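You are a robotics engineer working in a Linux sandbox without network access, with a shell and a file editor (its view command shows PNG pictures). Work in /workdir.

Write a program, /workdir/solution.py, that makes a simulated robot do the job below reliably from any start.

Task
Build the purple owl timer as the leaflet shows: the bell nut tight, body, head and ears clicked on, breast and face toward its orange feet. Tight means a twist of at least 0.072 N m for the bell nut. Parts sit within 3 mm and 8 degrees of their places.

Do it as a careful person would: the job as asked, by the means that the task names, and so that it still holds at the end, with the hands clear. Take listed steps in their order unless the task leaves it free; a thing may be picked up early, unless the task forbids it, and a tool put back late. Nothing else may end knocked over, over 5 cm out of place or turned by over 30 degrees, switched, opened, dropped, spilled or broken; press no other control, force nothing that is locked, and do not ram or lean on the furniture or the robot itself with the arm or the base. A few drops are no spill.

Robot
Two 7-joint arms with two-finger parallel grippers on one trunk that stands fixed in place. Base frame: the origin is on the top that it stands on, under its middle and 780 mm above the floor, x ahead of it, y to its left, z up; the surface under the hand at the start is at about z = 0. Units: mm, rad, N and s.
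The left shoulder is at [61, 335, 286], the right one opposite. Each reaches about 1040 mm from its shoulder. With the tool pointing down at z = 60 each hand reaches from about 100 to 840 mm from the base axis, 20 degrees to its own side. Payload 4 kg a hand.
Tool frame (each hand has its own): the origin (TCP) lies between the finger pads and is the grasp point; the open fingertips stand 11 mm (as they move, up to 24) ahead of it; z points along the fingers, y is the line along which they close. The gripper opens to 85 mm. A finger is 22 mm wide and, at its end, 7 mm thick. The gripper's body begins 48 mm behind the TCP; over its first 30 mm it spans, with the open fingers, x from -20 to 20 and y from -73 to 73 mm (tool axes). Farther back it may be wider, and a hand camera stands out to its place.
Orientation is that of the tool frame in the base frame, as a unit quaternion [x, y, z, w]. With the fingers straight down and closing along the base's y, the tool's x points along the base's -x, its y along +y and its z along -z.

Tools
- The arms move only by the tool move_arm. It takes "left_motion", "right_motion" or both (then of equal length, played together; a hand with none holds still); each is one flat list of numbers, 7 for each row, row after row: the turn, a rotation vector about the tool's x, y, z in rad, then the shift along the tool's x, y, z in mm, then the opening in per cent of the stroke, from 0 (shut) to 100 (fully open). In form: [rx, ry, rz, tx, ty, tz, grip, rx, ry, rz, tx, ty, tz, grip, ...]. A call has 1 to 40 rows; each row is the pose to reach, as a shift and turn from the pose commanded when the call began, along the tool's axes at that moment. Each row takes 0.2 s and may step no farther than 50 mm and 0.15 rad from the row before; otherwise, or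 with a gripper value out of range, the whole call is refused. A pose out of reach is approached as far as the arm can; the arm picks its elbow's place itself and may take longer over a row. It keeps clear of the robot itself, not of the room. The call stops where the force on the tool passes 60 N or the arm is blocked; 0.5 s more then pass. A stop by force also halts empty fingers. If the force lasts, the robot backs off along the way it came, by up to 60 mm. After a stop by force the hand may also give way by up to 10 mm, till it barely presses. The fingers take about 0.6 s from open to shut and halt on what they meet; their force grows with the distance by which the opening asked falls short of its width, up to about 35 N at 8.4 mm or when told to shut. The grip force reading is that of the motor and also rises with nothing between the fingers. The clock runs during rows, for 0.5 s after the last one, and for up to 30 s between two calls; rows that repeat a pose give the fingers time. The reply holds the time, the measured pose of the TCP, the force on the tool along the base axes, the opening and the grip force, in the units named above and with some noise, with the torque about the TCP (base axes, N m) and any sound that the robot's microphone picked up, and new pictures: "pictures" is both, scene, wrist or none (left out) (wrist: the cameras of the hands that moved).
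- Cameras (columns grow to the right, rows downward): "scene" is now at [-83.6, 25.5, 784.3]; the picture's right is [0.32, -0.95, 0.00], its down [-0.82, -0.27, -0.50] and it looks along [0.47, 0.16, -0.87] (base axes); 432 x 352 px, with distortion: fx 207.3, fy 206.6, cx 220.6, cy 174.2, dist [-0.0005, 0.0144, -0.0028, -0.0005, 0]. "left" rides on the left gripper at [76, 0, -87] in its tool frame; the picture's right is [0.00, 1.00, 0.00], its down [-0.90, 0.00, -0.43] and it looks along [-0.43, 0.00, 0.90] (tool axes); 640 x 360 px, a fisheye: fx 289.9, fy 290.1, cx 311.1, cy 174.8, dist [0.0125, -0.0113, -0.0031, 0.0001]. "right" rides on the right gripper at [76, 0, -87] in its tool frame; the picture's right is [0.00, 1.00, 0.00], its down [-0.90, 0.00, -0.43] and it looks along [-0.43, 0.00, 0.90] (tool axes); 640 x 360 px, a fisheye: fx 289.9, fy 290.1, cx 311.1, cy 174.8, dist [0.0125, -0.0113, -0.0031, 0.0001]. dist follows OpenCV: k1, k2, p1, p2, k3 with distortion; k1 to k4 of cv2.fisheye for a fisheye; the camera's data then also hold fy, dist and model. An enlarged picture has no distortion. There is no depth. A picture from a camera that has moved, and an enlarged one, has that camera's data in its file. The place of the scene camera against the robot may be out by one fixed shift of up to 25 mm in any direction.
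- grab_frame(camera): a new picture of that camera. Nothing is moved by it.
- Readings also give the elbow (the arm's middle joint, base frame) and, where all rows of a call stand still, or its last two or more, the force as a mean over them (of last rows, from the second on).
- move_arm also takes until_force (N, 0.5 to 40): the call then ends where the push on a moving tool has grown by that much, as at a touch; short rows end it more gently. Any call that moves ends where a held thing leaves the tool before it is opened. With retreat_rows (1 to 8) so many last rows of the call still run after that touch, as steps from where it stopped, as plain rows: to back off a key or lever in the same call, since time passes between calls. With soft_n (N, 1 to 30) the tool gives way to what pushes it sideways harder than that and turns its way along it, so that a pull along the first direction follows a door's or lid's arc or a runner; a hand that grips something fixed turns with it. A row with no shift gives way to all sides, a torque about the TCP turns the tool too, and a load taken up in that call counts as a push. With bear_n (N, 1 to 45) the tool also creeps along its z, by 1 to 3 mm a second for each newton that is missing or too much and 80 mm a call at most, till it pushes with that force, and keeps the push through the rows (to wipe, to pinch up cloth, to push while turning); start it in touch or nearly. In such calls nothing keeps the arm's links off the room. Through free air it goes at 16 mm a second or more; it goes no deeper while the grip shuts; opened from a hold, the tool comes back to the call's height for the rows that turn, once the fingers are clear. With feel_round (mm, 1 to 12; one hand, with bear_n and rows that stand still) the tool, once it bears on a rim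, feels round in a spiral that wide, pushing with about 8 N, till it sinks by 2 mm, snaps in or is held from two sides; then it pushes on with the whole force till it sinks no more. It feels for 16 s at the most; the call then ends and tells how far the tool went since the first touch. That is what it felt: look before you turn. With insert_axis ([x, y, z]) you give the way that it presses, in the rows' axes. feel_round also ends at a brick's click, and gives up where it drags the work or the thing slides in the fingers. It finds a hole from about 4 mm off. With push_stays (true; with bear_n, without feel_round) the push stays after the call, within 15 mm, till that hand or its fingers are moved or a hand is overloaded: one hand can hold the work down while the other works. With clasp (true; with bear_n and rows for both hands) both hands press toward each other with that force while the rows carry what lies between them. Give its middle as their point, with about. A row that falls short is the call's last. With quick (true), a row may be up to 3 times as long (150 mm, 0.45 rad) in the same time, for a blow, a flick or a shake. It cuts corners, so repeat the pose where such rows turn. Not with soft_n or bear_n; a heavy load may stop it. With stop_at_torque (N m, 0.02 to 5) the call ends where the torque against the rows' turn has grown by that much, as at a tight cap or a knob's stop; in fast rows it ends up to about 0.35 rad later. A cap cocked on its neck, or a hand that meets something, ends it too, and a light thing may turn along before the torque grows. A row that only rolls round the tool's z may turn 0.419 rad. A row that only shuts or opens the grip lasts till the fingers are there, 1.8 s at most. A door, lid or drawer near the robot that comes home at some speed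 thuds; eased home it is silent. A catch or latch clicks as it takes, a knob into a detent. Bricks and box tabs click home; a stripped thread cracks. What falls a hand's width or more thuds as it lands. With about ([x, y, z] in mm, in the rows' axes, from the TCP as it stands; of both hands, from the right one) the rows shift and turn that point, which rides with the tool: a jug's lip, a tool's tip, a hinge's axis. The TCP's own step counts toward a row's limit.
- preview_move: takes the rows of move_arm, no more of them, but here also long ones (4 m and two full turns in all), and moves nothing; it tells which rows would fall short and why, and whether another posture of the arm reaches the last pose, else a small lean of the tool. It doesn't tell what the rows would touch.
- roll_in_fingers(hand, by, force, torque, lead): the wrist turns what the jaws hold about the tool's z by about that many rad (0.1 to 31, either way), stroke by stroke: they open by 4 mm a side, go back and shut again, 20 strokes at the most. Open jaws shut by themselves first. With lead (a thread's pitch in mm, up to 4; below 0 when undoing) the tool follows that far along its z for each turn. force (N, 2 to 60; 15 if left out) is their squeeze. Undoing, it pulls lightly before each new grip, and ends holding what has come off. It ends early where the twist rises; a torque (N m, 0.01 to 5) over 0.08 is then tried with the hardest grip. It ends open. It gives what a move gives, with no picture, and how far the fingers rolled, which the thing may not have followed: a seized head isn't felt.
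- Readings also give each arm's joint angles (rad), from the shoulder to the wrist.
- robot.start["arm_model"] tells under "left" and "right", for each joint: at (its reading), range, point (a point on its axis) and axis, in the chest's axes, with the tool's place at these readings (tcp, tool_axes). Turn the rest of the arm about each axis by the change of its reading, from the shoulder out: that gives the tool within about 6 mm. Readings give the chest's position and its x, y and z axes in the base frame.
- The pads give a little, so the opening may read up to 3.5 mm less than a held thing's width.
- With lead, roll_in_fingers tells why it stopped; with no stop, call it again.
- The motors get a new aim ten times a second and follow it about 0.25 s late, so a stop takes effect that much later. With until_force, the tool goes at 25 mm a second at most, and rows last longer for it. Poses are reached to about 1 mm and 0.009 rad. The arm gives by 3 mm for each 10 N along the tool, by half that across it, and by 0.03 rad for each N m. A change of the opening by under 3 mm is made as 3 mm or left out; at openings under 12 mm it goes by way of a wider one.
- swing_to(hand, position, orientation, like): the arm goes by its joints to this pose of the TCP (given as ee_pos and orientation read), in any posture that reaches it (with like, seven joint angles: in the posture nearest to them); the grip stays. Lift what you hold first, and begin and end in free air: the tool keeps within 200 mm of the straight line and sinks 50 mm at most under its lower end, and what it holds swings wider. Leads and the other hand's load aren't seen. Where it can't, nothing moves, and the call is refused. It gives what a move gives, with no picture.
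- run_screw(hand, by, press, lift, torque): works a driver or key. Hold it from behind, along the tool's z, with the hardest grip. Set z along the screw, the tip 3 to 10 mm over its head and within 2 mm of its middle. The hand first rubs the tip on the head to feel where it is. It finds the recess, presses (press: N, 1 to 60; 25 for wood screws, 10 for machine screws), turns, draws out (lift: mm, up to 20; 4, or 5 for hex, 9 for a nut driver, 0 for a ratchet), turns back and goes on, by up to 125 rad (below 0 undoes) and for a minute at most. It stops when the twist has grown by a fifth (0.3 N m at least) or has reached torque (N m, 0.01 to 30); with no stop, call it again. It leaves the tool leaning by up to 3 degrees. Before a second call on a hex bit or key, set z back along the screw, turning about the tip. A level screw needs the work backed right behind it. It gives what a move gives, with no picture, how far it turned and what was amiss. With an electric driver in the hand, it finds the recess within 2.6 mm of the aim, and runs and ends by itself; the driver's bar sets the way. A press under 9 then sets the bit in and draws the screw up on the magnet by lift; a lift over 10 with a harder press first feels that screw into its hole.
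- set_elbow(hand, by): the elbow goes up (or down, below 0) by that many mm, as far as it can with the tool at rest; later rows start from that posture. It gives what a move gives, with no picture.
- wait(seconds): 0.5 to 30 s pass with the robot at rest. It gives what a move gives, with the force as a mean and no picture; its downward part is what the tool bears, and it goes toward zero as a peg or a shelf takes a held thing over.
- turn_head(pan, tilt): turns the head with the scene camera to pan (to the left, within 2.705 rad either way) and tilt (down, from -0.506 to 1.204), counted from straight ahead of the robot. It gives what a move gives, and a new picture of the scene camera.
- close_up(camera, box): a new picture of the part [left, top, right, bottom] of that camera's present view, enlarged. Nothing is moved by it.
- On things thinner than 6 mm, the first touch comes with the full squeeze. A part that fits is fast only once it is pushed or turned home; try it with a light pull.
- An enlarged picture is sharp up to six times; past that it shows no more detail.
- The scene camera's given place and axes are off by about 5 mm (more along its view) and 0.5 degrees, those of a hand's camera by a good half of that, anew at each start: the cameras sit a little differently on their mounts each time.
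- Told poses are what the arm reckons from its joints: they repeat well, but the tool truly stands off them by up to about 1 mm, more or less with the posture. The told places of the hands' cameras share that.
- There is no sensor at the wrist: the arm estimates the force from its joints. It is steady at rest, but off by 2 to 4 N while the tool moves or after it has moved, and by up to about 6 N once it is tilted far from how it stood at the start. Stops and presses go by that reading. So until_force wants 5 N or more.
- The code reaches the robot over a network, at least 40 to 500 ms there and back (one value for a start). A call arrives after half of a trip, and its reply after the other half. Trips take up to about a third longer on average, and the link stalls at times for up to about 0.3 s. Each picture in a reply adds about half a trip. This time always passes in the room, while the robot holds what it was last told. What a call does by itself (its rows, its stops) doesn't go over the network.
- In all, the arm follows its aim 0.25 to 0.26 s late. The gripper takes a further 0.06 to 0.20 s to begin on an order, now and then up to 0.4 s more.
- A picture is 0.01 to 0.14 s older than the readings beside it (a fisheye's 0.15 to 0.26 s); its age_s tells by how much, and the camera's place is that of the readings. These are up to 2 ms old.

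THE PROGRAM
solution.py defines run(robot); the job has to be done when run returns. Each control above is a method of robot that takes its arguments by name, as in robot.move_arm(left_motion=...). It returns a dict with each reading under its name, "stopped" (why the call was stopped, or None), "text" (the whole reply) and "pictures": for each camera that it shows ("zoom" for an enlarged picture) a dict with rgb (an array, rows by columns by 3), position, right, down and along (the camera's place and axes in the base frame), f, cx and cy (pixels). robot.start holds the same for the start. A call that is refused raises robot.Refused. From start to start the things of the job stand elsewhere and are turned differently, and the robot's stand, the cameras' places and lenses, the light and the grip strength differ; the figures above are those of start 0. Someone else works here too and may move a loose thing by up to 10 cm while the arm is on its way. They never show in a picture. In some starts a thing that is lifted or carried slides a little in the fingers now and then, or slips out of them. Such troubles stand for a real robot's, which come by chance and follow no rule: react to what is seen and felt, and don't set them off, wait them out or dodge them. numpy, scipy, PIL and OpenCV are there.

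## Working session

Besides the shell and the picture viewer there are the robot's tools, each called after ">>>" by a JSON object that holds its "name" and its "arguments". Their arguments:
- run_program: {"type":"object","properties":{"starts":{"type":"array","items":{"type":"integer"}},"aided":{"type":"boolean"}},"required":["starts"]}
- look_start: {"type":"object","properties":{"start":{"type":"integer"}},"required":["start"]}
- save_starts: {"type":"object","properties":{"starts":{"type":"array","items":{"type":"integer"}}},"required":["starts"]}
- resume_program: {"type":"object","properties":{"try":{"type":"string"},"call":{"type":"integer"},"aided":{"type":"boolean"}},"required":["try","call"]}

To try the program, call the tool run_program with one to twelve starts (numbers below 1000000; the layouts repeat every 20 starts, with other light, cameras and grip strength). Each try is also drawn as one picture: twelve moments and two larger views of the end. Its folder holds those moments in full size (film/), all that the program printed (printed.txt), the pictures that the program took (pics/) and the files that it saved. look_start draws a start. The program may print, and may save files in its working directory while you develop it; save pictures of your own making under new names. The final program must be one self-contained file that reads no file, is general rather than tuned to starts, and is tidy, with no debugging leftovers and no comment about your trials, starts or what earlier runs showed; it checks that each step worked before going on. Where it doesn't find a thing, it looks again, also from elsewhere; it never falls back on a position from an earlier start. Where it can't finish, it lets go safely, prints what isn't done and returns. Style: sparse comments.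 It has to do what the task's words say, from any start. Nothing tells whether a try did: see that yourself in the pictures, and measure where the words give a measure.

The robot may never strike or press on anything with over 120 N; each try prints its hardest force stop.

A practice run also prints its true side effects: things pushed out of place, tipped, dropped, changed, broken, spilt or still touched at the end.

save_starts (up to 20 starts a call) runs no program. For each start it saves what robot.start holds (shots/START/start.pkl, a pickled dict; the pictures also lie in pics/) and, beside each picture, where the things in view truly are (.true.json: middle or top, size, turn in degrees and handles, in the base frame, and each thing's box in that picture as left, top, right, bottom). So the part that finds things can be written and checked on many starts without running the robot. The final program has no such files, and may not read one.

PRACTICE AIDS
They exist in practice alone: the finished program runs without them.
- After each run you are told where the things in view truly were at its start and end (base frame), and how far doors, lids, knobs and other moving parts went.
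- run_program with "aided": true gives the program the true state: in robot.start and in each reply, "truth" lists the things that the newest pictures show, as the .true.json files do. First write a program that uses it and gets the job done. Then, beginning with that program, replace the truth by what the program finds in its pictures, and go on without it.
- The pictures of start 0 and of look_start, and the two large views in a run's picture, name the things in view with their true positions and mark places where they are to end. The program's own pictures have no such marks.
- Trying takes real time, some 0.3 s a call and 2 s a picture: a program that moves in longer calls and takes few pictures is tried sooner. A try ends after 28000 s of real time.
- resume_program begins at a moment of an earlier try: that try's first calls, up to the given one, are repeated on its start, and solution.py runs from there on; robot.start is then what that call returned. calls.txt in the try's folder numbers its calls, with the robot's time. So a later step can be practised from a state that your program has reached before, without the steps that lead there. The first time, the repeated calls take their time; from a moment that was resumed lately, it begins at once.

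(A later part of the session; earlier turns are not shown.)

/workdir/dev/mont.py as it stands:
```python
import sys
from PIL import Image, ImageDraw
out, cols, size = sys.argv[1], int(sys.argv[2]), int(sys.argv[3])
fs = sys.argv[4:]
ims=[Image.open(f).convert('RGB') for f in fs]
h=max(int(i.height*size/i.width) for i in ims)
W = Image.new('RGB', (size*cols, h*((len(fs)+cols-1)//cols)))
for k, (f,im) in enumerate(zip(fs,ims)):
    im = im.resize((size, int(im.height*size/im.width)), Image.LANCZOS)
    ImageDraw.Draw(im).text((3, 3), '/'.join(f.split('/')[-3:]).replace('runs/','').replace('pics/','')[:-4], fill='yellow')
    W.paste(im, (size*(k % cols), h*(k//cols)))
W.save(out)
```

>>> {"name": "run_program", "arguments": {"starts": [1,3,4,5,6,7], "aided": true}}

```text
start 1: the program ran to its end; ended at 827 s after 340 calls; force stops 0; side effects: none; picture: runs/017_start1/film.png
truly, at the start (base frame, mm): gold gear middle [195.0, 322.0, 43.0], turned -90.0 degrees; white gear middle [195.0, 377.0, 43.0], turned -90.0 degrees; red gear middle [195.0, 432.0, 43.0], turned -90.0 degrees; spring barrel middle [205.0, 112.0, 43.0], turned -90.0 degrees; gear bridge middle [216.0, 27.0, 42.0], turned -90.0 degrees; timer bell middle [275.0, 347.0, 41.0], turned -90.0 degrees; owl wing middle [385.0, 7.0, 59.0], turned -90.0 degrees; owl wing middle [385.0, 67.0, 59.0], turned -90.0 degrees; bell nut middle [275.0, 427.0, 42.0], turned -90.0 degrees; owl body middle [375.0, 397.0, 66.0], turned -90.0 degrees; owl head middle [376.0, 276.0, 58.0], turned -90.0 degrees; ear tuft middle [305.0, 57.0, 46.0], turned -90.0 degrees; ear tuft middle [305.0, 5.0, 46.0], turned -90.0 degrees; salt spout flap middle [471.0, -121.0, 137.0], turned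 to -0.0 degrees (shut 0.0, open 55.0); timer base middle [339.0, 162.0, 66.0], turned -90.0 degrees; salt canister middle [486.0, -118.0, 68.0], turned -43.0 degrees
truly, at the end (base frame, mm): gold gear middle [360.0, 145.0, 65.0], turned -81.0 degrees; white gear middle [368.0, 162.0, 64.0], turned -42.0 degrees; red gear middle [363.0, 178.0, 64.0], turned -90.0 degrees; spring barrel middle [345.0, 162.0, 65.0], turned -86.0 degrees; gear bridge middle [355.0, 161.0, 77.0], turned -91.0 degrees; timer bell middle [344.0, 162.0, 81.0], turned -118.0 degrees; owl wing middle [385.0, 7.0, 59.0], turned -90.0 degrees; owl wing middle [385.0, 67.0, 59.0], turned -90.0 degrees; bell nut middle [269.0, 394.0, 42.0], turned -82.0 degrees; owl body middle [375.0, 397.0, 66.0], turned -90.0 degrees; owl head middle [376.0, 276.0, 58.0], turned -90.0 degrees; ear tuft middle [305.0, 57.0, 46.0], turned -90.0 degrees; ear tuft middle [305.0, 5.0, 46.0], turned -90.0 degrees; pepper mill head middle [508.0, -390.0, 160.0], turned to 0.0 degrees (shut 0.0, open 360.0); salt spout flap middle [471.0, -121.0, 137.0], turned to -0.0 degrees (shut 0.0, open 55.0); tub lid middle [406.0, -194.0, 52.0], turned -104.0 degrees
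truly, parts that move: salt spout flap turns from 0 (shut) to 55 (open) degrees: -0 at the start, -0 to -0 on the way, -0 at the end; pepper mill head turns from 0 (shut) to 360 (open) degrees: 0 at the start, 0 to 0 on the way, 0 at the end
e_arm t=773.9 l [265.7, 393.1, 126.0] F [0.8, -0.8, -0.6] w 85.0  
    315 move_arm t=775.7 l [265.8, 392.7, 166.9] F [0.4, -1.2, -2.9] w 85.0  
    316 move_arm t=777.4 l [266.4, 392.8, 280.3] F [-0.1, -1.5, -2.2] w 85.0  
    317 move_arm t=780.0 l [260.7, 670.6, 330.4] F [-1.9, -2.2, -1.2] w 85.0  
    318 swing_to t=781.6 l [259.8, 670.4, 329.8] F [2.0, -2.1, -1.0] w 85.0  
    320 move_arm t=786.0 l [268.8, 393.4, 281.1] F [0.8, -0.8, -1.4] w 85.0  
    323 move_arm t=792.8 l [268.9, 393.1, 126.9] F [0.4, -2.2, -1.1] w 85.0  
    326 move_arm t=797.9 l [269.2, 393.3, 126.4] F [-0.5, -1.9, -2.0] w 85.0  
      fit086 inspect 0.46 [268.4 393.9  35.4] yaw -0.0 lean 0.4
      fit087 inspect 0.13 [271.3 399.3  40.1] yaw 150.5 lean 93.6
      fit088 inspect 0.29 [272.9 392.2  42.7] yaw 88.0 lean 114.1
      fit089 inspect 0.45 [268.4 394.   45.9] yaw -178.6 lean 178.8
[327] inspect bell nut True [268.4 394.   45.9] yaw -178.6 lean 178.8 TRUE c [269.0, 394.0, 42.0] foot 36.0 yaw 8 tilt 0 (1.7s)
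[327] find bell nut [268.4 394.   45.9] yaw -178.6 lean 178.8 TRUE c [269.0, 394.0, 42.0] foot 36.0 yaw 8 tilt 0 (3.9s)
[327] plan bell nut NONE (1.1s)
[327] plan bell nut NONE (1.2s)
[327] plan bell nut NONE (1.2s)
[327] plan bell nut NONE (1.2s)
[327] plan bell nut NONE (1.1s)
[327] plan bell nut NONE (1.1s)
no hand can take the bell nut; trying again
    328 move_arm t=808.8 l [269.2, 393.3, 126.4] F [-0.4, -1.9, -2.0] w 85.0  
    329 move_arm t=810.7 l [268.4, 392.9, 166.7] F [-0.2, -0.5, -0.8] w 85.0  
    330 move_arm t=812.2 l [268.1, 393.1, 281.2] F [-0.2, -1.7, -1.7] w 85.0  
    331 move_arm t=814.6 l [259.8, 669.9, 329.9] F [-0.2, -2.2, -1.2] w 85.0  
    332 swing_to t=816.1 l [259.9, 670.3, 329.9] F [0.1, -3.3, -0.7] w 85.0  
Stopped: the bell nut could not be fitted
    333 move_arm t=817.7 l [260.1, 670.0, 329.9] F [1.0, -3.1, -0.2] w 85.0  
    334 move_arm t=819.5 l [259.9, 669.6, 370.1] F [-0.3, -2.5, -1.7] w 85.0  
    335 move_arm t=820.7 l [259.9, 669.6, 370.1] F [-0.6, -2.3, -1.6] w 85.0  
    336 move_arm t=821.9 l [260.2, 669.6, 330.1] F [1.3, -1.3, -0.4] w 85.0  
    337 swing_to t=823.2 l [259.9, 669.7, 330.6] F [1.7, -1.3, -1.9] w 85.0  
    338 move_arm t=824.4 l [260.2, 669.5, 330.2] F [1.6, -1.5, -2.1] w 85.0  
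    339 move_arm t=825.7 l [260.0, 669.7, 329.3] F [0.8, -1.8, -0.9] w 85.0  
    340 swing_to t=826.9 l [259.9, 670.0, 330.4] F [-0.1, -1.2, -0.9] w 85.0  
Not fitted: bell nut, body, wing, wing, head, ear, ear
cpu 324.045983087

start 3: the program ran to its end; ended at 845 s after 318 calls; force stops 0; side effects: none; picture: runs/017_start3/film.png
truly, at the start (base frame, mm): gold gear middle [245.0, 222.0, 43.0], turned -90.0 degrees; white gear middle [245.0, 277.0, 43.0], turned -90.0 degrees; red gear middle [245.0, 332.0, 43.0], turned -90.0 degrees; spring barrel middle [255.0, 12.0, 43.0], turned -90.0 degrees; gear bridge middle [265.0, -74.0, 42.0], turned -90.0 degrees; timer bell middle [325.0, 247.0, 41.0], turned -90.0 degrees; owl wing middle [435.0, -93.0, 59.0], turned -90.0 degrees; owl wing middle [435.0, -33.0, 59.0], turned -90.0 degrees; bell nut middle [325.0, 327.0, 42.0], turned -90.0 degrees; owl body middle [425.0, 297.0, 66.0], turned -90.0 degrees; owl head middle [426.0, 176.0, 58.0], turned -90.0 degrees; ear tuft middle [355.0, -43.0, 46.0], turned -90.0 degrees; ear tuft middle [355.0, -95.0, 46.0], turned -90.0 degrees; salt spout flap middle [521.0, -221.0, 137.0], turned to -0.0 degrees (shut 0.0, open 55.0); timer base middle [389.0, 62.0, 66.0], turned -90.0 degrees; measuring jug middle [346.0, -234.0, 53.0], turned -65.0 degrees
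truly, at the end (base frame, mm): gold gear middle [409.0, 44.0, 64.0], turned -83.0 degrees; white gear middle [418.0, 61.0, 64.0], turned 30.0 degrees; red gear middle [413.0, 77.0, 64.0], turned -97.0 degrees; spring barrel middle [393.0, 61.0, 64.0], turned -87.0 degrees; gear bridge middle [404.0, 61.0, 77.0], turned -90.0 degrees; timer bell middle [394.0, 61.0, 81.0], turned -90.0 degrees; owl wing middle [393.0, 17.0, 91.0], turned 90.0 degrees; owl wing middle [394.0, 106.0, 91.0], turned 90.0 degrees; bell nut middle [394.0, 61.0, 91.0], turned -115.0 degrees; owl body middle [394.0, 61.0, 82.0], turned -90.0 degrees; owl head middle [426.0, 176.0, 58.0], turned -90.0 degrees; ear tuft middle [355.0, -43.0, 46.0], turned -90.0 degrees; ear tuft middle [355.0, -95.0, 46.0], turned -90.0 degrees; salt spout flap middle [521.0, -221.0, 137.0], turned to -0.0 degrees (shut 0.0, open 55.0); tub lid middle [456.0, -294.0, 52.0], turned -104.0 degrees; measuring jug middle [346.0, -234.0, 53.0], turned -65.0 degrees
truly, parts that move: salt spout flap turns from 0 (shut) to 55 (open) degrees: -0 at the start, -0 to -0 on the way, -0 at the end
121.9] F [-1.2, 0.0, 2.4] w 70.0  
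      fit077 measure 0.61 [430.  176.7  36.1] yaw 0.0 lean 0.0 moved [-0.4  0.4  0. ]
[298] measure head True [430.  176.7  36.1] yaw -180.0 lean 0.0 TRUE c [426.0, 176.0, 58.0] foot 36.0 yaw 0 tilt 0 (0.5s)
[299] plan head 7.4 right [430.03 176.66  67.93   0.     0.  ] [394.09  60.84 137.93  -3.14   0.  ] 0 (56, np.float64(16.0), np.float64(0.0), 0, 4) (0.1s)
    300 move_arm t=799.6 r [430.3, 176.0, 136.0] F [-2.1, 0.5, 0.7] w 70.0  
    301 move_arm t=803.0 r [429.9, 176.6, 122.1] F [-1.8, 1.7, 1.3] w 70.0  
      fit078 measure 0.50 [430.5 176.4  36.1] yaw 180.0 lean 0.0 moved [ 0.5 -0.2  0. ]
[302] measure head True [430.5 176.4  36.1] yaw -0.0 lean 0.0 TRUE c [426.0, 176.0, 58.0] foot 36.0 yaw 0 tilt 0 (0.7s)
[303] plan head 5.1 right [430.48 176.43  67.93  -3.14   0.  ] [394.09  60.84 137.93  -3.14   0.  ] 0 (56, np.float64(16.0), np.float64(0.0), 0, 4) (0.2s)
    304 move_arm t=809.7 r [430.0, 176.3, 135.9] F [-1.9, 0.7, 1.6] w 70.0  
    305 move_arm t=813.1 r [430.0, 176.1, 122.8] F [-0.1, 0.3, 0.0] w 70.0  
      fit079 measure 0.61 [430.  176.5  36.1] yaw -0.1 lean 0.0 moved [-0.5  0.1  0. ]
[306] measure head True [430.  176.5  36.1] yaw 179.9 lean 0.0 TRUE c [426.0, 176.0, 58.0] foot 36.0 yaw 0 tilt 0 (0.6s)
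[307] plan head 7.5 right [430.01 176.51  67.93  -0.     0.  ] [394.09  60.84 137.93  -3.14   0.  ] 0 (56, np.float64(16.0), np.float64(0.0), 0, 4) (0.1s)
    308 move_arm t=819.7 r [430.1, 175.4, 136.0] F [-1.1, 0.4, 0.7] w 70.0  
    309 move_arm t=823.0 r [429.7, 176.6, 122.5] F [-0.8, 0.5, 1.4] w 70.0  
      fit080 measure 0.51 [430.5 176.3  36.1] yaw -180.0 lean 0.0 moved [ 0.5 -0.2  0. ]
[310] measure head True [430.5 176.3  36.1] yaw 0.0 lean 0.0 TRUE c [426.0, 176.0, 58.0] foot 36.0 yaw 0 tilt 0 (0.6s)
Stopped: the head could not be fitted
    311 move_arm t=825.5 r [429.7, 176.6, 122.6] F [-0.8, 0.4, 1.5] w 76.0  
    312 move_arm t=827.0 r [429.6, 176.2, 162.6] F [-0.9, 0.6, -0.8] w 76.0  
    313 move_arm t=828.3 r [429.3, 176.1, 280.8] F [-1.1, 0.6, 1.5] w 76.0  
    314 move_arm t=832.1 r [402.4, -290.2, 370.2] F [-0.3, -0.9, 1.6] w 76.0  
    315 swing_to t=842.3 r [399.9, -290.3, 369.7] F [-0.9, 1.1, 0.6] w 76.0  
    316 move_arm t=843.2 r [399.8, -290.0, 369.7] F [-0.8, 0.2, 0.8] w 76.0  
    317 move_arm t=844.2 r [399.9, -290.0, 369.8] F [-0.9, 0.4, 0.7] w 76.0  
    318 swing_to t=845.1 r [399.9, -290.0, 369.8] F [-0.8, 0.3, 0.7] w 76.0  
Not fitted: head, ear, ear
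cpu 209.582889953

start 4: the program ran to its end; ended at 762 s after 302 calls; force stops 0; side effects: none; picture: runs/017_start4/film.png
truly, at the start (base frame, mm): gold gear middle [245.0, 222.0, 43.0], turned -90.0 degrees; white gear middle [245.0, 277.0, 43.0], turned -90.0 degrees; red gear middle [245.0, 332.0, 43.0], turned -90.0 degrees; spring barrel middle [255.0, 12.0, 43.0], turned -90.0 degrees; gear bridge middle [266.0, -73.0, 42.0], turned -90.0 degrees; timer bell middle [325.0, 247.0, 41.0], turned -90.0 degrees; owl wing middle [435.0, -93.0, 59.0], turned -90.0 degrees; owl wing middle [435.0, -33.0, 59.0], turned -90.0 degrees; bell nut middle [325.0, 327.0, 42.0], turned -90.0 degrees; owl body middle [425.0, 297.0, 66.0], turned -90.0 degrees; owl head middle [426.0, 176.0, 58.0], turned -90.0 degrees; ear tuft middle [355.0, -43.0, 46.0], turned -90.0 degrees; ear tuft middle [355.0, -95.0, 46.0], turned -90.0 degrees; salt spout flap middle [521.0, -220.0, 137.0], turned to -0.0 degrees (shut 0.0, open 55.0); maple block middle [345.0, 122.0, 23.0], turned -90.0 degrees; measuring jug middle [346.0, -234.0, 53.0], turned -65.0 degrees
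truly, at the end (base frame, mm): gold gear middle [409.0, 46.0, 64.0], turned -82.0 degrees; white gear middle [416.0, 63.0, 64.0], turned -81.0 degrees; red gear middle [411.0, 79.0, 64.0], turned -97.0 degrees; spring barrel middle [393.0, 63.0, 64.0], turned -84.0 degrees; gear bridge middle [403.0, 62.0, 77.0], turned -89.0 degrees; timer bell middle [393.0, 62.0, 81.0], turned -89.0 degrees; owl wing middle [394.0, 18.0, 91.0], turned 91.0 degrees; owl wing middle [392.0, 107.0, 91.0], turned 91.0 degrees; bell nut middle [393.0, 63.0, 91.0], turned -109.0 degrees; owl body middle [393.0, 63.0, 82.0], turned -89.0 degrees; owl head middle [426.0, 176.0, 58.0], turned -90.0 degrees; ear tuft middle [355.0, -43.0, 46.0], turned -90.0 degrees; ear tuft middle [355.0, -95.0, 46.0], turned -90.0 degrees; salt spout flap middle [521.0, -220.0, 137.0], turned to -0.0 degrees (shut 0.0, open 55.0); tub lid middle [456.0, -294.0, 52.0], turned -104.0 degrees; measuring jug middle [346.0, -234.0, 53.0], turned -65.0 degrees
truly, parts that move: salt spout flap turns from 0 (shut) to 55 (open) degrees: -0 at the start, -0 to -0 on the way, -0 at the end
-0.6, -0.4] w 70.0  
      fit072 measure 0.61 [429.2 176.8  35.3] yaw 0.1 lean 0.0 moved [-1.6  1.1  0. ]
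[282] measure head True [429.2 176.8  35.3] yaw -179.9 lean 0.0 TRUE c [426.0, 176.0, 58.0] foot 36.0 yaw 0 tilt 0 (0.8s)
[283] plan head 6.8 right [429.18 176.82  67.12   0.     0.  ] [393.47  63.77 137.12  -3.11   0.  ] 0 (56, np.float64(16.0), np.float64(0.0), 0, 4) (0.2s)
    284 move_arm t=719.4 r [430.8, 175.6, 125.3] F [-0.3, -2.3, 0.4] w 70.0  
    285 move_arm t=722.6 r [429.8, 176.8, 121.3] F [0.6, -0.3, 1.1] w 70.0  
      fit073 measure 0.48 [431.1 175.7  35.3] yaw -180.0 lean 0.0 moved [ 1.9 -1.1  0. ]
[286] measure head True [431.1 175.7  35.3] yaw 0.0 lean 0.0 TRUE c [426.0, 176.0, 58.0] foot 36.0 yaw 0 tilt 0 (0.6s)
[287] plan head 4.2 right [431.12 175.74  67.12  -3.14   0.  ] [393.47  63.77 137.12  -3.11   0.  ] 0 (56, np.float64(16.0), np.float64(0.0), 0, 4) (0.1s)
    288 move_arm t=728.6 r [432.0, 175.7, 125.9] F [0.0, -1.8, 0.3] w 70.0  
    289 move_arm t=731.8 r [430.2, 175.7, 121.4] F [-1.9, 0.1, -0.3] w 70.0  
      fit074 measure 0.59 [429.2 176.9  35.3] yaw 0.1 lean 0.0 moved [-1.9  1.1  0. ]
[290] measure head True [429.2 176.9  35.3] yaw -179.9 lean 0.0 TRUE c [426.0, 176.0, 58.0] foot 36.0 yaw 0 tilt 0 (0.6s)
[291] plan head 6.8 right [429.25 176.86  67.12   0.     0.  ] [393.47  63.77 137.12  -3.11   0.  ] 0 (56, np.float64(16.0), np.float64(0.0), 0, 4) (0.1s)
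    292 move_arm t=737.8 r [429.8, 176.3, 125.2] F [-0.6, -1.5, 0.8] w 70.0  
    293 move_arm t=741.0 r [428.7, 176.9, 120.8] F [-1.0, -1.0, -0.7] w 70.0  
      fit075 measure 0.48 [431.2 175.7  35.3] yaw -179.9 lean 0.0 moved [ 1.9 -1.1  0. ]
[294] measure head True [431.2 175.7  35.3] yaw 0.1 lean 0.0 TRUE c [426.0, 176.0, 58.0] foot 36.0 yaw 0 tilt 0 (0.6s)
Stopped: the head could not be fitted
    295 move_arm t=743.1 r [428.8, 176.9, 121.0] F [-1.0, -1.0, -0.7] w 76.0  
    296 move_arm t=744.5 r [428.5, 176.4, 161.8] F [-1.7, -1.3, -0.6] w 76.0  
    297 move_arm t=745.7 r [428.7, 177.2, 280.9] F [-1.0, -1.9, -1.9] w 76.0  
    298 move_arm t=749.3 r [399.4, -289.1, 371.9] F [-1.0, -0.7, 0.0] w 76.0  
    299 swing_to t=759.4 r [400.6, -289.8, 369.9] F [-1.6, -0.9, 1.1] w 76.0  
    300 move_arm t=760.1 r [400.6, -289.8, 369.9] F [-1.5, -0.9, 1.1] w 76.0  
    301 move_arm t=761.0 r [399.4, -289.9, 369.8] F [-0.5, -1.2, 0.2] w 76.0  
    302 swing_to t=761.8 r [399.5, -289.9, 369.9] F [-0.5, -1.2, 0.2] w 76.0  
Not fitted: head, ear, ear
cpu 190.965656161

start 5: the program ran to its end; ended at 869 s after 351 calls; force stops 0; side effects: none; picture: runs/017_start5/film.png
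truly, at the start (base frame, mm): gold gear middle [245.0, 222.0, 43.0], turned -90.0 degrees; white gear middle [245.0, 277.0, 43.0], turned -90.0 degrees; red gear middle [245.0, 332.0, 43.0], turned -90.0 degrees; spring barrel middle [255.0, 12.0, 43.0], turned -90.0 degrees; gear bridge middle [266.0, -73.0, 42.0], turned -90.0 degrees; timer bell middle [325.0, 247.0, 41.0], turned -90.0 degrees; owl wing middle [435.0, -93.0, 59.0], turned -90.0 degrees; owl wing middle [435.0, -33.0, 59.0], turned -90.0 degrees; bell nut middle [325.0, 327.0, 42.0], turned -90.0 degrees; owl body middle [425.0, 297.0, 66.0], turned -90.0 degrees; owl head middle [426.0, 176.0, 58.0], turned -90.0 degrees; ear tuft middle [355.0, -43.0, 46.0], turned -90.0 degrees; ear tuft middle [355.0, -95.0, 46.0], turned -90.0 degrees; salt spout flap middle [521.0, -220.0, 137.0], turned to -0.0 degrees (shut 0.0, open 55.0); measuring jug middle [346.0, -234.0, 53.0], turned -65.0 degrees; timer base middle [389.0, 62.0, 66.0], turned -90.0 degrees
truly, at the end (base frame, mm): gold gear middle [409.0, 45.0, 65.0], turned -84.0 degrees; white gear middle [417.0, 61.0, 65.0], turned 31.0 degrees; red gear middle [412.0, 77.0, 65.0], turned -98.0 degrees; spring barrel middle [393.0, 61.0, 65.0], turned -87.0 degrees; gear bridge middle [404.0, 61.0, 77.0], turned -92.0 degrees; timer bell middle [325.0, 247.0, 41.0], turned -90.0 degrees; owl wing middle [435.0, -93.0, 59.0], turned -90.0 degrees; owl wing middle [435.0, -33.0, 59.0], turned -90.0 degrees; bell nut middle [325.0, 327.0, 42.0], turned -90.0 degrees; owl body middle [425.0, 297.0, 66.0], turned -90.0 degrees; owl head middle [426.0, 176.0, 58.0], turned -90.0 degrees; ear tuft middle [355.0, -43.0, 46.0], turned -90.0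 degrees; ear tuft middle [355.0, -95.0, 46.0], turned -90.0 degrees; salt spout flap middle [521.0, -220.0, 137.0], turned to -0.0 degrees (shut 0.0, open 55.0); tub lid middle [456.0, -294.0, 52.0], turned -104.0 degrees; measuring jug middle [346.0, -234.0, 53.0], turned -65.0 degrees
truly, parts that move: salt spout flap turns from 0 (shut) to 55 (open) degrees: -0 at the start, -0 to -0 on the way, -0 at the end
  312 move_arm t=790.6 l [288.7, 418.3, 236.1] F [-1.0, 0.5, 0.3] w 85.1  
[313] inspect bridge False [288.4 412.3  60.6] yaw -89.1 lean 100.3 TRUE c [404.0, 61.0, 77.0] foot 71.0 yaw -2 tilt 0 (0.3s)
    315 move_arm t=796.0 l [294.7, 393.7, 226.4] F [0.0, 1.6, -0.6] w 85.1  
    318 move_arm t=801.3 l [294.7, 394.1, 211.8] F [-0.1, -0.2, 0.6] w 85.1  
[319] inspect bridge False [294.6 387.9  58.8] yaw -65.0 lean 104.4 TRUE c [404.0, 61.0, 77.0] foot 71.0 yaw -2 tilt 0 (0.3s)
    321 move_arm t=804.5 l [498.0, 394.4, 282.6] F [-0.3, 0.0, -0.3] w 85.1  
    324 move_arm t=815.3 l [403.4, 394.6, 226.0] F [-0.8, 0.9, -0.5] w 85.1  
    327 move_arm t=820.4 l [402.7, 394.4, 215.7] F [-1.1, 0.7, 0.2] w 85.1  
[328] inspect bridge False [403.  387.9  58.7] yaw -175.5 lean 104.4 TRUE c [404.0, 61.0, 77.0] foot 71.0 yaw -2 tilt 0 (0.3s)
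    330 move_arm t=825.4 l [479.4, 380.8, 229.6] F [-0.2, 0.7, -0.8] w 85.1  
    333 move_arm t=830.7 l [478.8, 380.9, 205.8] F [-1.0, 0.3, 1.0] w 85.1  
      fit117 inspect 0.27 [440.4 336.1  37.2] yaw -106.1 lean 2.9
      fit118 inspect 0.18 [454.3 341.5  55.1] yaw -95.0 lean 89.1
      fit119 inspect 0.20 [448.3 342.3  65.8] yaw -27.2 lean 106.8
      fit120 inspect 0.27 [436.8 336.2  39.5] yaw 95.8 lean 167.6
[334] inspect bridge False [484.7 379.3  60.5] yaw -33.3 lean 87.6 TRUE c [404.0, 61.0, 77.0] foot 71.0 yaw -2 tilt 0 (6.8s)
    336 move_arm t=840.9 l [186.2, 392.5, 282.1] F [-1.2, 0.7, -1.3] w 85.1  
    339 move_arm t=853.1 l [261.1, 393.4, 226.8] F [-0.7, 0.7, -0.9] w 85.1  
    342 move_arm t=858.2 l [260.9, 393.3, 212.9] F [0.0, -0.6, 0.3] w 85.1  
[343] inspect bridge False [260.7 387.5  59. ] yaw 130.2 lean 104.4 TRUE c [404.0, 61.0, 77.0] foot 71.0 yaw -2 tilt 0 (0.2s)
Stopped: the bridge is nowhere to be seen
    344 move_arm t=859.7 l [261.0, 393.3, 213.0] F [0.1, -0.5, 0.3] w 85.1  
    345 move_arm t=861.1 l [260.1, 392.9, 253.3] F [-0.2, 0.2, 0.1] w 85.1  
    346 move_arm t=861.9 l [260.2, 393.3, 280.1] F [-0.9, 1.0, -1.1] w 85.1  
    347 move_arm t=864.6 l [258.1, 669.7, 330.0] F [-0.5, 1.0, 1.2] w 85.1  
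    348 swing_to t=866.3 l [260.3, 669.4, 330.0] F [-0.4, -0.1, -0.2] w 85.1  
    349 move_arm t=867.8 l [260.2, 670.2, 329.7] F [-0.1, -0.3, -0.6] w 85.1  
    350 move_arm t=868.6 l [260.3, 670.1, 329.6] F [-0.1, -0.3, -0.6] w 85.1  
    351 swing_to t=869.4 l [260.3, 670.1, 329.6] F [-0.1, -0.3, -0.6] w 85.1  
Not fitted: bridge, bell, bell nut, body, wing, wing, head, ear, ear
cpu 460.281994881

start 6: the program ran to its end; ended at 844 s after 363 calls; force stops 0; side effects: none; picture: runs/017_start6/film.png
truly, at the start (base frame, mm): gold gear middle [195.0, 222.0, 43.0], turned -90.0 degrees; white gear middle [195.0, 277.0, 43.0], turned -90.0 degrees; red gear middle [195.0, 332.0, 43.0], turned -90.0 degrees; spring barrel middle [205.0, 12.0, 43.0], turned -90.0 degrees; gear bridge middle [216.0, -73.0, 42.0], turned -90.0 degrees; timer bell middle [275.0, 247.0, 41.0], turned -90.0 degrees; owl wing middle [385.0, -93.0, 59.0], turned -90.0 degrees; owl wing middle [385.0, -33.0, 59.0], turned -90.0 degrees; bell nut middle [275.0, 327.0, 42.0], turned -90.0 degrees; owl body middle [375.0, 297.0, 66.0], turned -90.0 degrees; owl head middle [376.0, 176.0, 58.0], turned -90.0 degrees; ear tuft middle [305.0, -43.0, 46.0], turned -90.0 degrees; ear tuft middle [305.0, -95.0, 46.0], turned -90.0 degrees; salt spout flap middle [471.0, -220.0, 137.0], turned to -0.0 degrees (shut 0.0, open 55.0); timer base middle [339.0, 62.0, 66.0], turned -90.0 degrees; salt canister middle [486.0, -218.0, 68.0], turned -43.0 degrees
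truly, at the end (base frame, mm): gold gear middle [359.0, 45.0, 64.0], turned -83.0 degrees; white gear middle [368.0, 62.0, 64.0], turned 31.0 degrees; red gear middle [363.0, 77.0, 64.0], turned -102.0 degrees; spring barrel middle [344.0, 62.0, 64.0], turned -79.0 degrees; gear bridge middle [355.0, 61.0, 77.0], turned -89.0 degrees; timer bell middle [344.0, 61.0, 81.0], turned -89.0 degrees; owl wing middle [344.0, 106.0, 91.0], turned -89.0 degrees; owl wing middle [344.0, 17.0, 91.0], turned 92.0 degrees; bell nut middle [344.0, 62.0, 91.0], turned -99.0 degrees; owl body middle [344.0, 62.0, 82.0], turned -89.0 degrees; owl head middle [340.0, 62.0, 128.0], turned -90.0 degrees; ear tuft middle [344.0, 48.0, 154.0], turned -95.0 degrees; ear tuft middle [344.0, 75.0, 154.0], turned -89.0 degrees; salt spout flap middle [471.0, -220.0, 137.0], turned to -0.0 degrees (shut 0.0, open 55.0); pepper mill head middle [508.0, -490.0, 160.0], turned to 0.0 degrees (shut 0.0, open 360.0); tub lid middle [406.0, -294.0, 52.0], turned -104.0 degrees
truly, parts that move: salt spout flap turns from 0 (shut) to 55 (open) degrees: -0 at the start, -0 to -0 on the way, -0 at the end; pepper mill head turns from 0 (shut) to 360 (open) degrees: 0 at the start, 0 to 0 on the way, 0 at the end
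      fit091 in_hand 0.51 [306.3 -42.4  34.4] yaw 0.0 lean 1.1 moved [ 0.6 -1.  -2.1]
[346] in_hand ear gain 0.01 off [ 0.5 -1.  -2.1] thinks [305.8 -41.6  36.2] yaw 0.0 lean 0.0 TRUE c [306.0, -43.0, 46.0] foot 36.0 yaw 0 tilt 0 (0.2s)
    347 move_arm t=816.9 r [358.5, 20.5, 195.2] F [1.8, 2.2, -3.0] w 14.1  
      fit092 measure 0.51 [343.5  63.7 106.2] yaw 0.4 lean 0.0 moved [-0.6 -0.1  0. ]
[348] measure head True [343.5  63.7 106.2] yaw 0.4 lean 0.0 TRUE c [340.0, 62.0, 128.0] foot 106.0 yaw 0 tilt 0 (0.4s)
    349 move_arm t=819.1 r [343.6, 49.5, 182.9] F [2.2, 0.6, -2.4] w 13.6  
      fit093 in_hand 0.52 [344.3  49.4 156.6] yaw 1.0 lean 0.2 moved [-0.1  0.3  1. ]
[350] in_hand ear gain 0.01 off [ 0.4 -0.7 -1. ] thinks [343.6  49.5 157.7] yaw 0.9 lean 0.0 TRUE c [344.0, 49.0, 167.0] foot 157.0 yaw -1 tilt 0 (0.3s)
    351 move_arm t=820.5 r [343.6, 49.5, 182.9] F [2.1, 0.4, -2.5] w 13.6  
    352 move_arm t=822.7 r [343.9, 49.9, 170.8] F [1.0, 0.3, 0.8] w 13.6 {'stopped': "stopped in row 8 (right hand): the force on the tool changed by as much as was asked; the commanded pose now lies on the row's line, as far along as the tool got"} 
    353 move_arm t=823.9 r [343.9, 50.0, 170.7] F [0.3, -1.1, 6.2] w 13.6  
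[353] insert ear left [ 0.3 -0.2  1.3] (0.8s)
    354 move_arm t=826.8 r [344.0, 49.7, 169.0] F [1.0, -1.5, 1.0] w 13.6 {'stopped': "stopped in row 12 (right hand): the force on the tool changed by as much as was asked; the commanded pose now lies on the row's line, as far along as the tool got", 'heard': 'snap'} 
    355 move_arm t=827.8 r [344.1, 49.9, 169.0] F [1.4, -1.5, 1.0] w 13.6  
    356 move_arm t=829.1 r [344.1, 49.9, 169.0] F [2.1, 0.1, -0.8] w 19.5  
    357 move_arm t=830.3 r [343.7, 50.4, 192.4] F [1.2, 1.1, -3.3] w 19.5  
    358 move_arm t=832.5 r [343.3, 50.3, 213.9] F [2.3, 1.2, -2.2] w 70.1  
      fit094 measure 0.42 [344.2  63.  106.2] yaw 4.3 lean 0.0 moved [ 0.7 -0.6  0. ]
[359] measure head True [344.2  63.  106.2] yaw 4.3 lean 0.0 TRUE c [340.0, 62.0, 128.0] foot 106.0 yaw 0 tilt 0 (0.5s)
      fit095 sits 0.69 [344.1  50.1 145.6] yaw 4.3 lean 0.4 moved [-1.   0.5  1.3]
[360] sits ear True TRUE c [344.0, 48.0, 154.0] foot 144.0 yaw -5 tilt 0 (0.9s)
    361 move_arm t=834.5 r [343.6, 50.1, 280.2] F [1.0, 0.7, -1.3] w 70.1  
    362 move_arm t=837.5 r [400.5, -288.8, 369.6] F [3.3, 1.3, -1.2] w 70.1  
    363 swing_to t=844.3 r [400.5, -289.8, 370.2] F [1.9, 1.8, -1.7] w 70.1  
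The owl timer is built.
cpu 239.052100315

start 7: the program ran to its end; ended at 814 s after 299 calls; force stops 0; side effects: none; picture: runs/017_start7/film.png
truly, at the start (base frame, mm): gold gear middle [195.0, 222.0, 43.0], turned -90.0 degrees; white gear middle [195.0, 277.0, 43.0], turned -90.0 degrees; red gear middle [195.0, 332.0, 43.0], turned -90.0 degrees; spring barrel middle [205.0, 12.0, 43.0], turned -90.0 degrees; gear bridge middle [215.0, -73.0, 42.0], turned -90.0 degrees; timer bell middle [275.0, 247.0, 41.0], turned -90.0 degrees; owl wing middle [385.0, -93.0, 59.0], turned -90.0 degrees; owl wing middle [385.0, -33.0, 59.0], turned -90.0 degrees; bell nut middle [275.0, 327.0, 42.0], turned -90.0 degrees; owl body middle [375.0, 297.0, 66.0], turned -90.0 degrees; owl head middle [376.0, 176.0, 58.0], turned -90.0 degrees; ear tuft middle [305.0, -43.0, 46.0], turned -90.0 degrees; ear tuft middle [305.0, -95.0, 46.0], turned -90.0 degrees; salt spout flap middle [471.0, -221.0, 137.0], turned to -0.0 degrees (shut 0.0, open 55.0); owl leaflet middle [563.0, 143.0, 133.0], turned -94.0 degrees; timer base middle [339.0, 62.0, 66.0], turned -90.0 degrees
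truly, at the end (base frame, mm): gold gear middle [359.0, 45.0, 64.0], turned -84.0 degrees; white gear middle [367.0, 62.0, 64.0], turned 31.0 degrees; red gear middle [362.0, 78.0, 64.0], turned -97.0 degrees; spring barrel middle [344.0, 62.0, 64.0], turned -85.0 degrees; gear bridge middle [354.0, 61.0, 77.0], turned -90.0 degrees; timer bell middle [343.0, 62.0, 81.0], turned -90.0 degrees; owl wing middle [342.0, 106.0, 91.0], turned -89.0 degrees; owl wing middle [344.0, 18.0, 91.0], turned -89.0 degrees; bell nut middle [343.0, 62.0, 91.0], turned -107.0 degrees; owl body middle [343.0, 62.0, 82.0], turned -89.0 degrees; owl head middle [376.0, 176.0, 58.0], turned -90.0 degrees; ear tuft middle [305.0, -43.0, 46.0], turned -90.0 degrees; ear tuft middle [305.0, -95.0, 46.0], turned -90.0 degrees; salt spout flap middle [471.0, -221.0, 137.0], turned to -0.0 degrees (shut 0.0, open 55.0); pepper mill head middle [508.0, -490.0, 160.0], turned to 0.0 degrees (shut 0.0, open 360.0); tub lid middle [406.0, -294.0, 52.0], turned -104.0 degrees
truly, parts that move: salt spout flap turns from 0 (shut) to 55 (open) degrees: -0 at the start, -0 to -0 on the way, -0 at the end; pepper mill head turns from 0 (shut) to 360 (open) degrees: 0 at the start, 0 to 0 on the way, 0 at the end
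22.0] F [-0.2, 0.1, 0.2] w 70.3  
      fit072 measure 0.59 [381.1 175.1  36.6] yaw -0.3 lean 0.0 moved [ 1.4 -0.9  0. ]
[279] measure head True [381.1 175.1  36.6] yaw 179.7 lean 0.0 TRUE c [376.0, 176.0, 58.0] foot 36.0 yaw 0 tilt 0 (0.5s)
[280] plan head 6.4 right [381.08 175.13  68.46  -0.     0.  ] [343.6   62.13 138.46  -3.12   0.  ] 0 (56, np.float64(16.0), np.float64(0.0), 0, 4) (0.1s)
    281 move_arm t=768.2 r [380.1, 175.3, 125.2] F [-0.5, 0.1, 0.8] w 70.3  
    282 move_arm t=771.4 r [380.8, 175.2, 121.3] F [1.3, 0.2, -0.2] w 70.3  
      fit073 measure 0.43 [379.5 175.9  36.6] yaw 179.0 lean 0.0 moved [-1.6  0.8  0. ]
[283] measure head True [379.5 175.9  36.6] yaw -1.0 lean 0.0 TRUE c [376.0, 176.0, 58.0] foot 36.0 yaw 0 tilt 0 (0.6s)
[284] plan head 5.8 right [379.46 175.95  68.46  -3.16   0.  ] [343.6   62.13 138.46  -3.12   0.  ] 0 (56, np.float64(16.0), np.float64(0.0), 0, 4) (0.1s)
    285 move_arm t=778.1 r [379.7, 176.2, 128.7] F [0.1, 0.7, 0.5] w 70.3  
    286 move_arm t=781.4 r [378.4, 176.1, 121.6] F [0.3, -0.5, 1.7] w 70.3  
      fit074 measure 0.60 [381.2 175.3  36.6] yaw -0.1 lean 0.0 moved [ 1.7 -0.6  0. ]
[287] measure head True [381.2 175.3  36.6] yaw 179.9 lean 0.0 TRUE c [376.0, 176.0, 58.0] foot 36.0 yaw 0 tilt 0 (0.7s)
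[288] plan head 6.3 right [381.19 175.31  68.46  -0.     0.  ] [343.6   62.13 138.46  -3.12   0.  ] 0 (56, np.float64(16.0), np.float64(0.0), 0, 4) (0.2s)
    289 move_arm t=788.2 r [380.2, 175.1, 124.7] F [0.5, -0.6, -0.7] w 70.3  
    290 move_arm t=791.4 r [380.9, 175.0, 121.3] F [0.6, -0.1, 0.7] w 70.3  
      fit075 measure 0.45 [379.7 175.9  36.6] yaw -179.6 lean 0.0 moved [-1.5  0.6  0. ]
[291] measure head True [379.7 175.9  36.6] yaw 0.4 lean 0.0 TRUE c [376.0, 176.0, 58.0] foot 36.0 yaw 0 tilt 0 (0.6s)
Stopped: the head could not be fitted
    292 move_arm t=794.0 r [380.9, 175.1, 121.4] F [0.6, -0.1, 0.6] w 76.4  
    293 move_arm t=795.6 r [380.2, 175.9, 161.5] F [0.3, 0.1, -0.5] w 76.4  
    294 move_arm t=797.1 r [381.0, 175.2, 279.6] F [0.5, -0.2, -1.6] w 76.4  
    295 move_arm t=800.8 r [400.6, -289.1, 370.2] F [0.4, -0.4, -0.5] w 76.4  
    296 swing_to t=810.2 r [400.5, -289.3, 369.8] F [0.8, -0.5, 0.0] w 76.4  
    297 move_arm t=811.2 r [400.5, -289.3, 369.8] F [0.8, -0.5, 0.0] w 76.4  
    298 move_arm t=812.2 r [399.5, -289.4, 369.6] F [0.9, -0.6, 0.3] w 76.4  
    299 swing_to t=813.9 r [399.8, -290.5, 369.3] F [1.2, -1.7, -0.2] w 76.4  
Not fitted: head, ear, ear
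cpu 210.764812385
```

```bash
cd /workdir; cat > dev/log.sh <<'E'
#!/bin/bash
f=$1/log.txt; [ -f $f ] || f=$1/printed.txt
sed -e "s/; the commanded pose now lies on the row's line, as far along as the tool got//; s/the force on the tool changed by as much as was asked/FORCE/; s/move_arm //; s/; the commanded pose is now the measured one//; s/np.float64//g" $f | cut -c1-${W:-200}
E
cat > dev/brief.sh <<'E'
#!/bin/bash
/workdir/dev/log.sh $1 | grep -v "^ *[0-9]* t=.*[0-9] *$" | grep -v "fit[0-9]* inspect" | grep -v swing_to
E
chmod +x dev/brief.sh
dev/brief.sh runs/017_start1 | sed -n '/plan bell nut/,$p' | head -32; echo; dev/brief.sh runs/017_start5 | sed -n '/plan bridge/,$p' | head -20;  for s in 1 3 4 5 6 7; do echo == $s; dev/brief.sh runs/017_start$s | grep "trying again\|sits .* False\|measure .* False" | cut -c1-150| uniq | head -5; done
```

```text
[160] plan bell nut 9.1 left [278.2  427.3   62.32  -3.14   0.  ] [344.28 161.96 111.92  -3.14   0.  ] 0 (17.6, (6.0), 0, 0, 4) (0.3s)
      fit040 measure 0.46 [274.9 426.7  36.1] yaw -0.0 lean 0.0 moved [-3.3 -0.6  0. ]
[162] measure bell nut True [274.9 426.7  36.1] yaw -0.0 lean 0.0 TRUE c [275.0, 427.0, 42.0] foot 36.0 yaw 0 tilt 0 (0.2s)
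      fit041 in_hand 0.45 [274.6 426.8  35.4] yaw 0.0 lean 1.8 moved [-0.7 -0.1 -0.7]
[166] in_hand bell nut gain 0.02 off [-0.7 -0.1 -0.7] thinks [274.9 427.3  36.1] yaw -0.0 lean 0.0 TRUE c [275.0, 427.0, 42.0] foot 36.0 yaw 0 tilt 0 (0.3s)
    167 t=388.7 l [266.9, 377.8, 71.9] F [-0.8, 0.2, 0.5] w 0.0 {'stopped': 'stopped in row 5 (left hand): the held thing left the tool'} t: 388.7 left_ee_pos: [266.9, 377.8, 71.9] left_orientation: [
it slipped out of the fingers; trying again
[181] inspect bell nut False [341.2 490.1  43.8] yaw -180.0 lean 104.1 TRUE c [269.0, 394.0, 42.0] foot 36.0 yaw 8 tilt 0 (0.3s)
[187] inspect bell nut True [268.5 393.8  36.1] yaw -0.0 lean 0.0 TRUE c [269.0, 394.0, 42.0] foot 36.0 yaw 8 tilt 0 (2.4s)
[187] find bell nut [268.5 393.8  36.1] yaw -0.0 lean 0.0 TRUE c [269.0, 394.0, 42.0] foot 36.0 yaw 8 tilt 0 (5.4s)
[187] plan bell nut NONE (0.2s)
[187] plan bell nut NONE (0.4s)
[187] plan bell nut NONE (0.4s)
[187] plan bell nut NONE (0.5s)
[187] plan bell nut NONE (1.1s)
[187] plan bell nut NONE (1.0s)
[187] plan bell nut NONE (1.0s)
no hand can take the bell nut; trying again
[201] inspect bell nut True [268.4 394.1  46.4] yaw 175.9 lean 178.4 TRUE c [269.0, 394.0, 42.0] foot 36.0 yaw 8 tilt 0 (1.7s)
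[201] find bell nut [268.4 394.1  46.4] yaw 175.9 lean 178.4 TRUE c [269.0, 394.0, 42.0] foot 36.0 yaw 8 tilt 0 (4.3s)
[201] plan bell nut NONE (1.7s)
[201] plan bell nut NONE (1.7s)
[201] plan bell nut NONE (1.7s)
[201] plan bell nut NONE (1.6s)
[201] plan bell nut NONE (1.6s)
[201] plan bell nut NONE (1.6s)
no hand can take the bell nut; trying again
[215] inspect bell nut True [268.5 394.   46.5] yaw 178.4 lean 179.2 TRUE c [269.0, 394.0, 42.0] foot 36.0 yaw 8 tilt 0 (2.2s)
[215] find bell nut [268.5 394.   46.5] yaw 178.4 lean 179.2 TRUE c [269.0, 394.0, 42.0] foot 36.0 yaw 8 tilt 0 (5.2s)
[215] plan bell nut NONE (1.9s)
[215] plan bell nut NONE (1.7s)
[215] plan bell nut NONE (1.8s)

[120] plan bridge 3.2 right [258.17 -73.13  66.    -3.22   0.  ] [394.15  61.11 101.    -3.21   0.  ] 0 (17, (8.5), (0.0), 0, 4) (0.3s)
      fit028 measure 0.68 [255.7 -72.4  37.2] yaw 0.3 lean 0.0 moved [-2.5  0.7  0. ]
[122] measure bridge True [255.7 -72.4  37.2] yaw 0.3 lean 0.0 TRUE c [266.0, -73.0, 42.0] foot 36.0 yaw 0 tilt 0 (0.4s)
      fit029 in_hand 0.61 [254.5 -71.8  34.6] yaw -0.0 lean 1.6 moved [-1.1  0.2 -2.6]
[126] in_hand bridge gain 0.01 off [-1.1  0.2 -2.6] thinks [255.7 -71.8  37.2] yaw 0.3 lean 0.0 TRUE c [266.0, -73.0, 42.0] foot 36.0 yaw 0 tilt 0 (0.3s)
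      fit030 measure 0.73 [394.2  61.2  37.2] yaw -0.8 lean 0.0 moved [0.1 0.  0. ]
[128] measure base True [394.2  61.2  37.2] yaw -0.8 lean 0.0 TRUE c [388.0, 61.0, 66.0] foot 36.0 yaw -1 tilt 0 (0.4s)
      fit031 in_hand 0.65 [392.7  61.  103.2] yaw -1.4 lean 1.4 moved [ 0.1 -0.1  1. ]
[130] in_hand bridge gain 0.03 off [-1.   0.1 -1.6] thinks [394.   61.3 104.8] yaw -0.8 lean 0.3 TRUE c [404.0, 60.0, 110.0] foot 104.0 yaw -2 tilt 0 (0.7s)
[132] insert bridge left [-0.1 -0.1  0.1] (1.1s)
      fit032 measure 0.63 [393.9  61.   37.2] yaw 7.4 lean 0.0 moved [-0.3 -0.2  0. ]
[136] measure base True [393.9  61.   37.2] yaw 7.4 lean 0.0 TRUE c [388.0, 61.0, 66.0] foot 36.0 yaw -1 tilt 0 (0.3s)
      fit033 sits 0.26 [394.1  59.7  65. ] yaw 7.4 lean 0.2 moved [ 0.2 -1.3 -7.3]
[137] sits bridge False TRUE c [404.0, 61.0, 77.0] foot 71.0 yaw -2 tilt 0 (0.8s)
the bridge is not on its seat; trying again
[151] inspect bridge False [475.8 133.4  59.4] yaw -174.4 lean 83.9 TRUE c [404.0, 61.0, 77.0] foot 71.0 yaw -2 tilt 0 (15.7s)
[166] inspect bridge False [481.1 279.1  58.5] yaw -179.1 lean 89.6 TRUE c [404.0, 61.0, 77.0] foot 71.0 yaw -2 tilt 0 (7.8s)
[172] inspect bridge False [481.1 254.3  59. ] yaw -0.6 lean 89.6 TRUE c [404.0, 61.0, 77.0] foot 71.0 yaw -2 tilt 0 (16.5s)
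[181] inspect bridge False [215.4  61.7  58.1] yaw 103.7 lean 102.7 TRUE c [404.0, 61.0, 77.0] foot 71.0 yaw -2 tilt 0 (8.7s)
[190] inspect bridge False [ 481.4 -103.8   58.8] yaw -1.6 lean 89.2 TRUE c [404.0, 61.0, 77.0] foot 71.0 yaw -2 tilt 0 (8.2s)
== 1
it slipped out of the fingers; trying again
no hand can take the bell nut; trying again
== 3
[161] measure bell nut False [324.2 324.3  36.1] yaw -0.0 lean 0.0 TRUE c [325.0, 327.0, 42.0] foot 36.0 yaw 0 tilt 0 (0.3s)
the bell nut is not where it was; trying again
== 4
== 5
[137] sits bridge False TRUE c [404.0, 61.0, 77.0] foot 71.0 yaw -2 tilt 0 (0.8s)
the bridge is not on its seat; trying again
== 6
it slipped out of the fingers; trying again
== 7
```

```bash
cd /workdir; python dev/mont.py /tmp/m.png 4 450 runs/017_start7/fit07[23].jpg runs/017_start3/fit07[78].jpg
```

```text
(no output)
```

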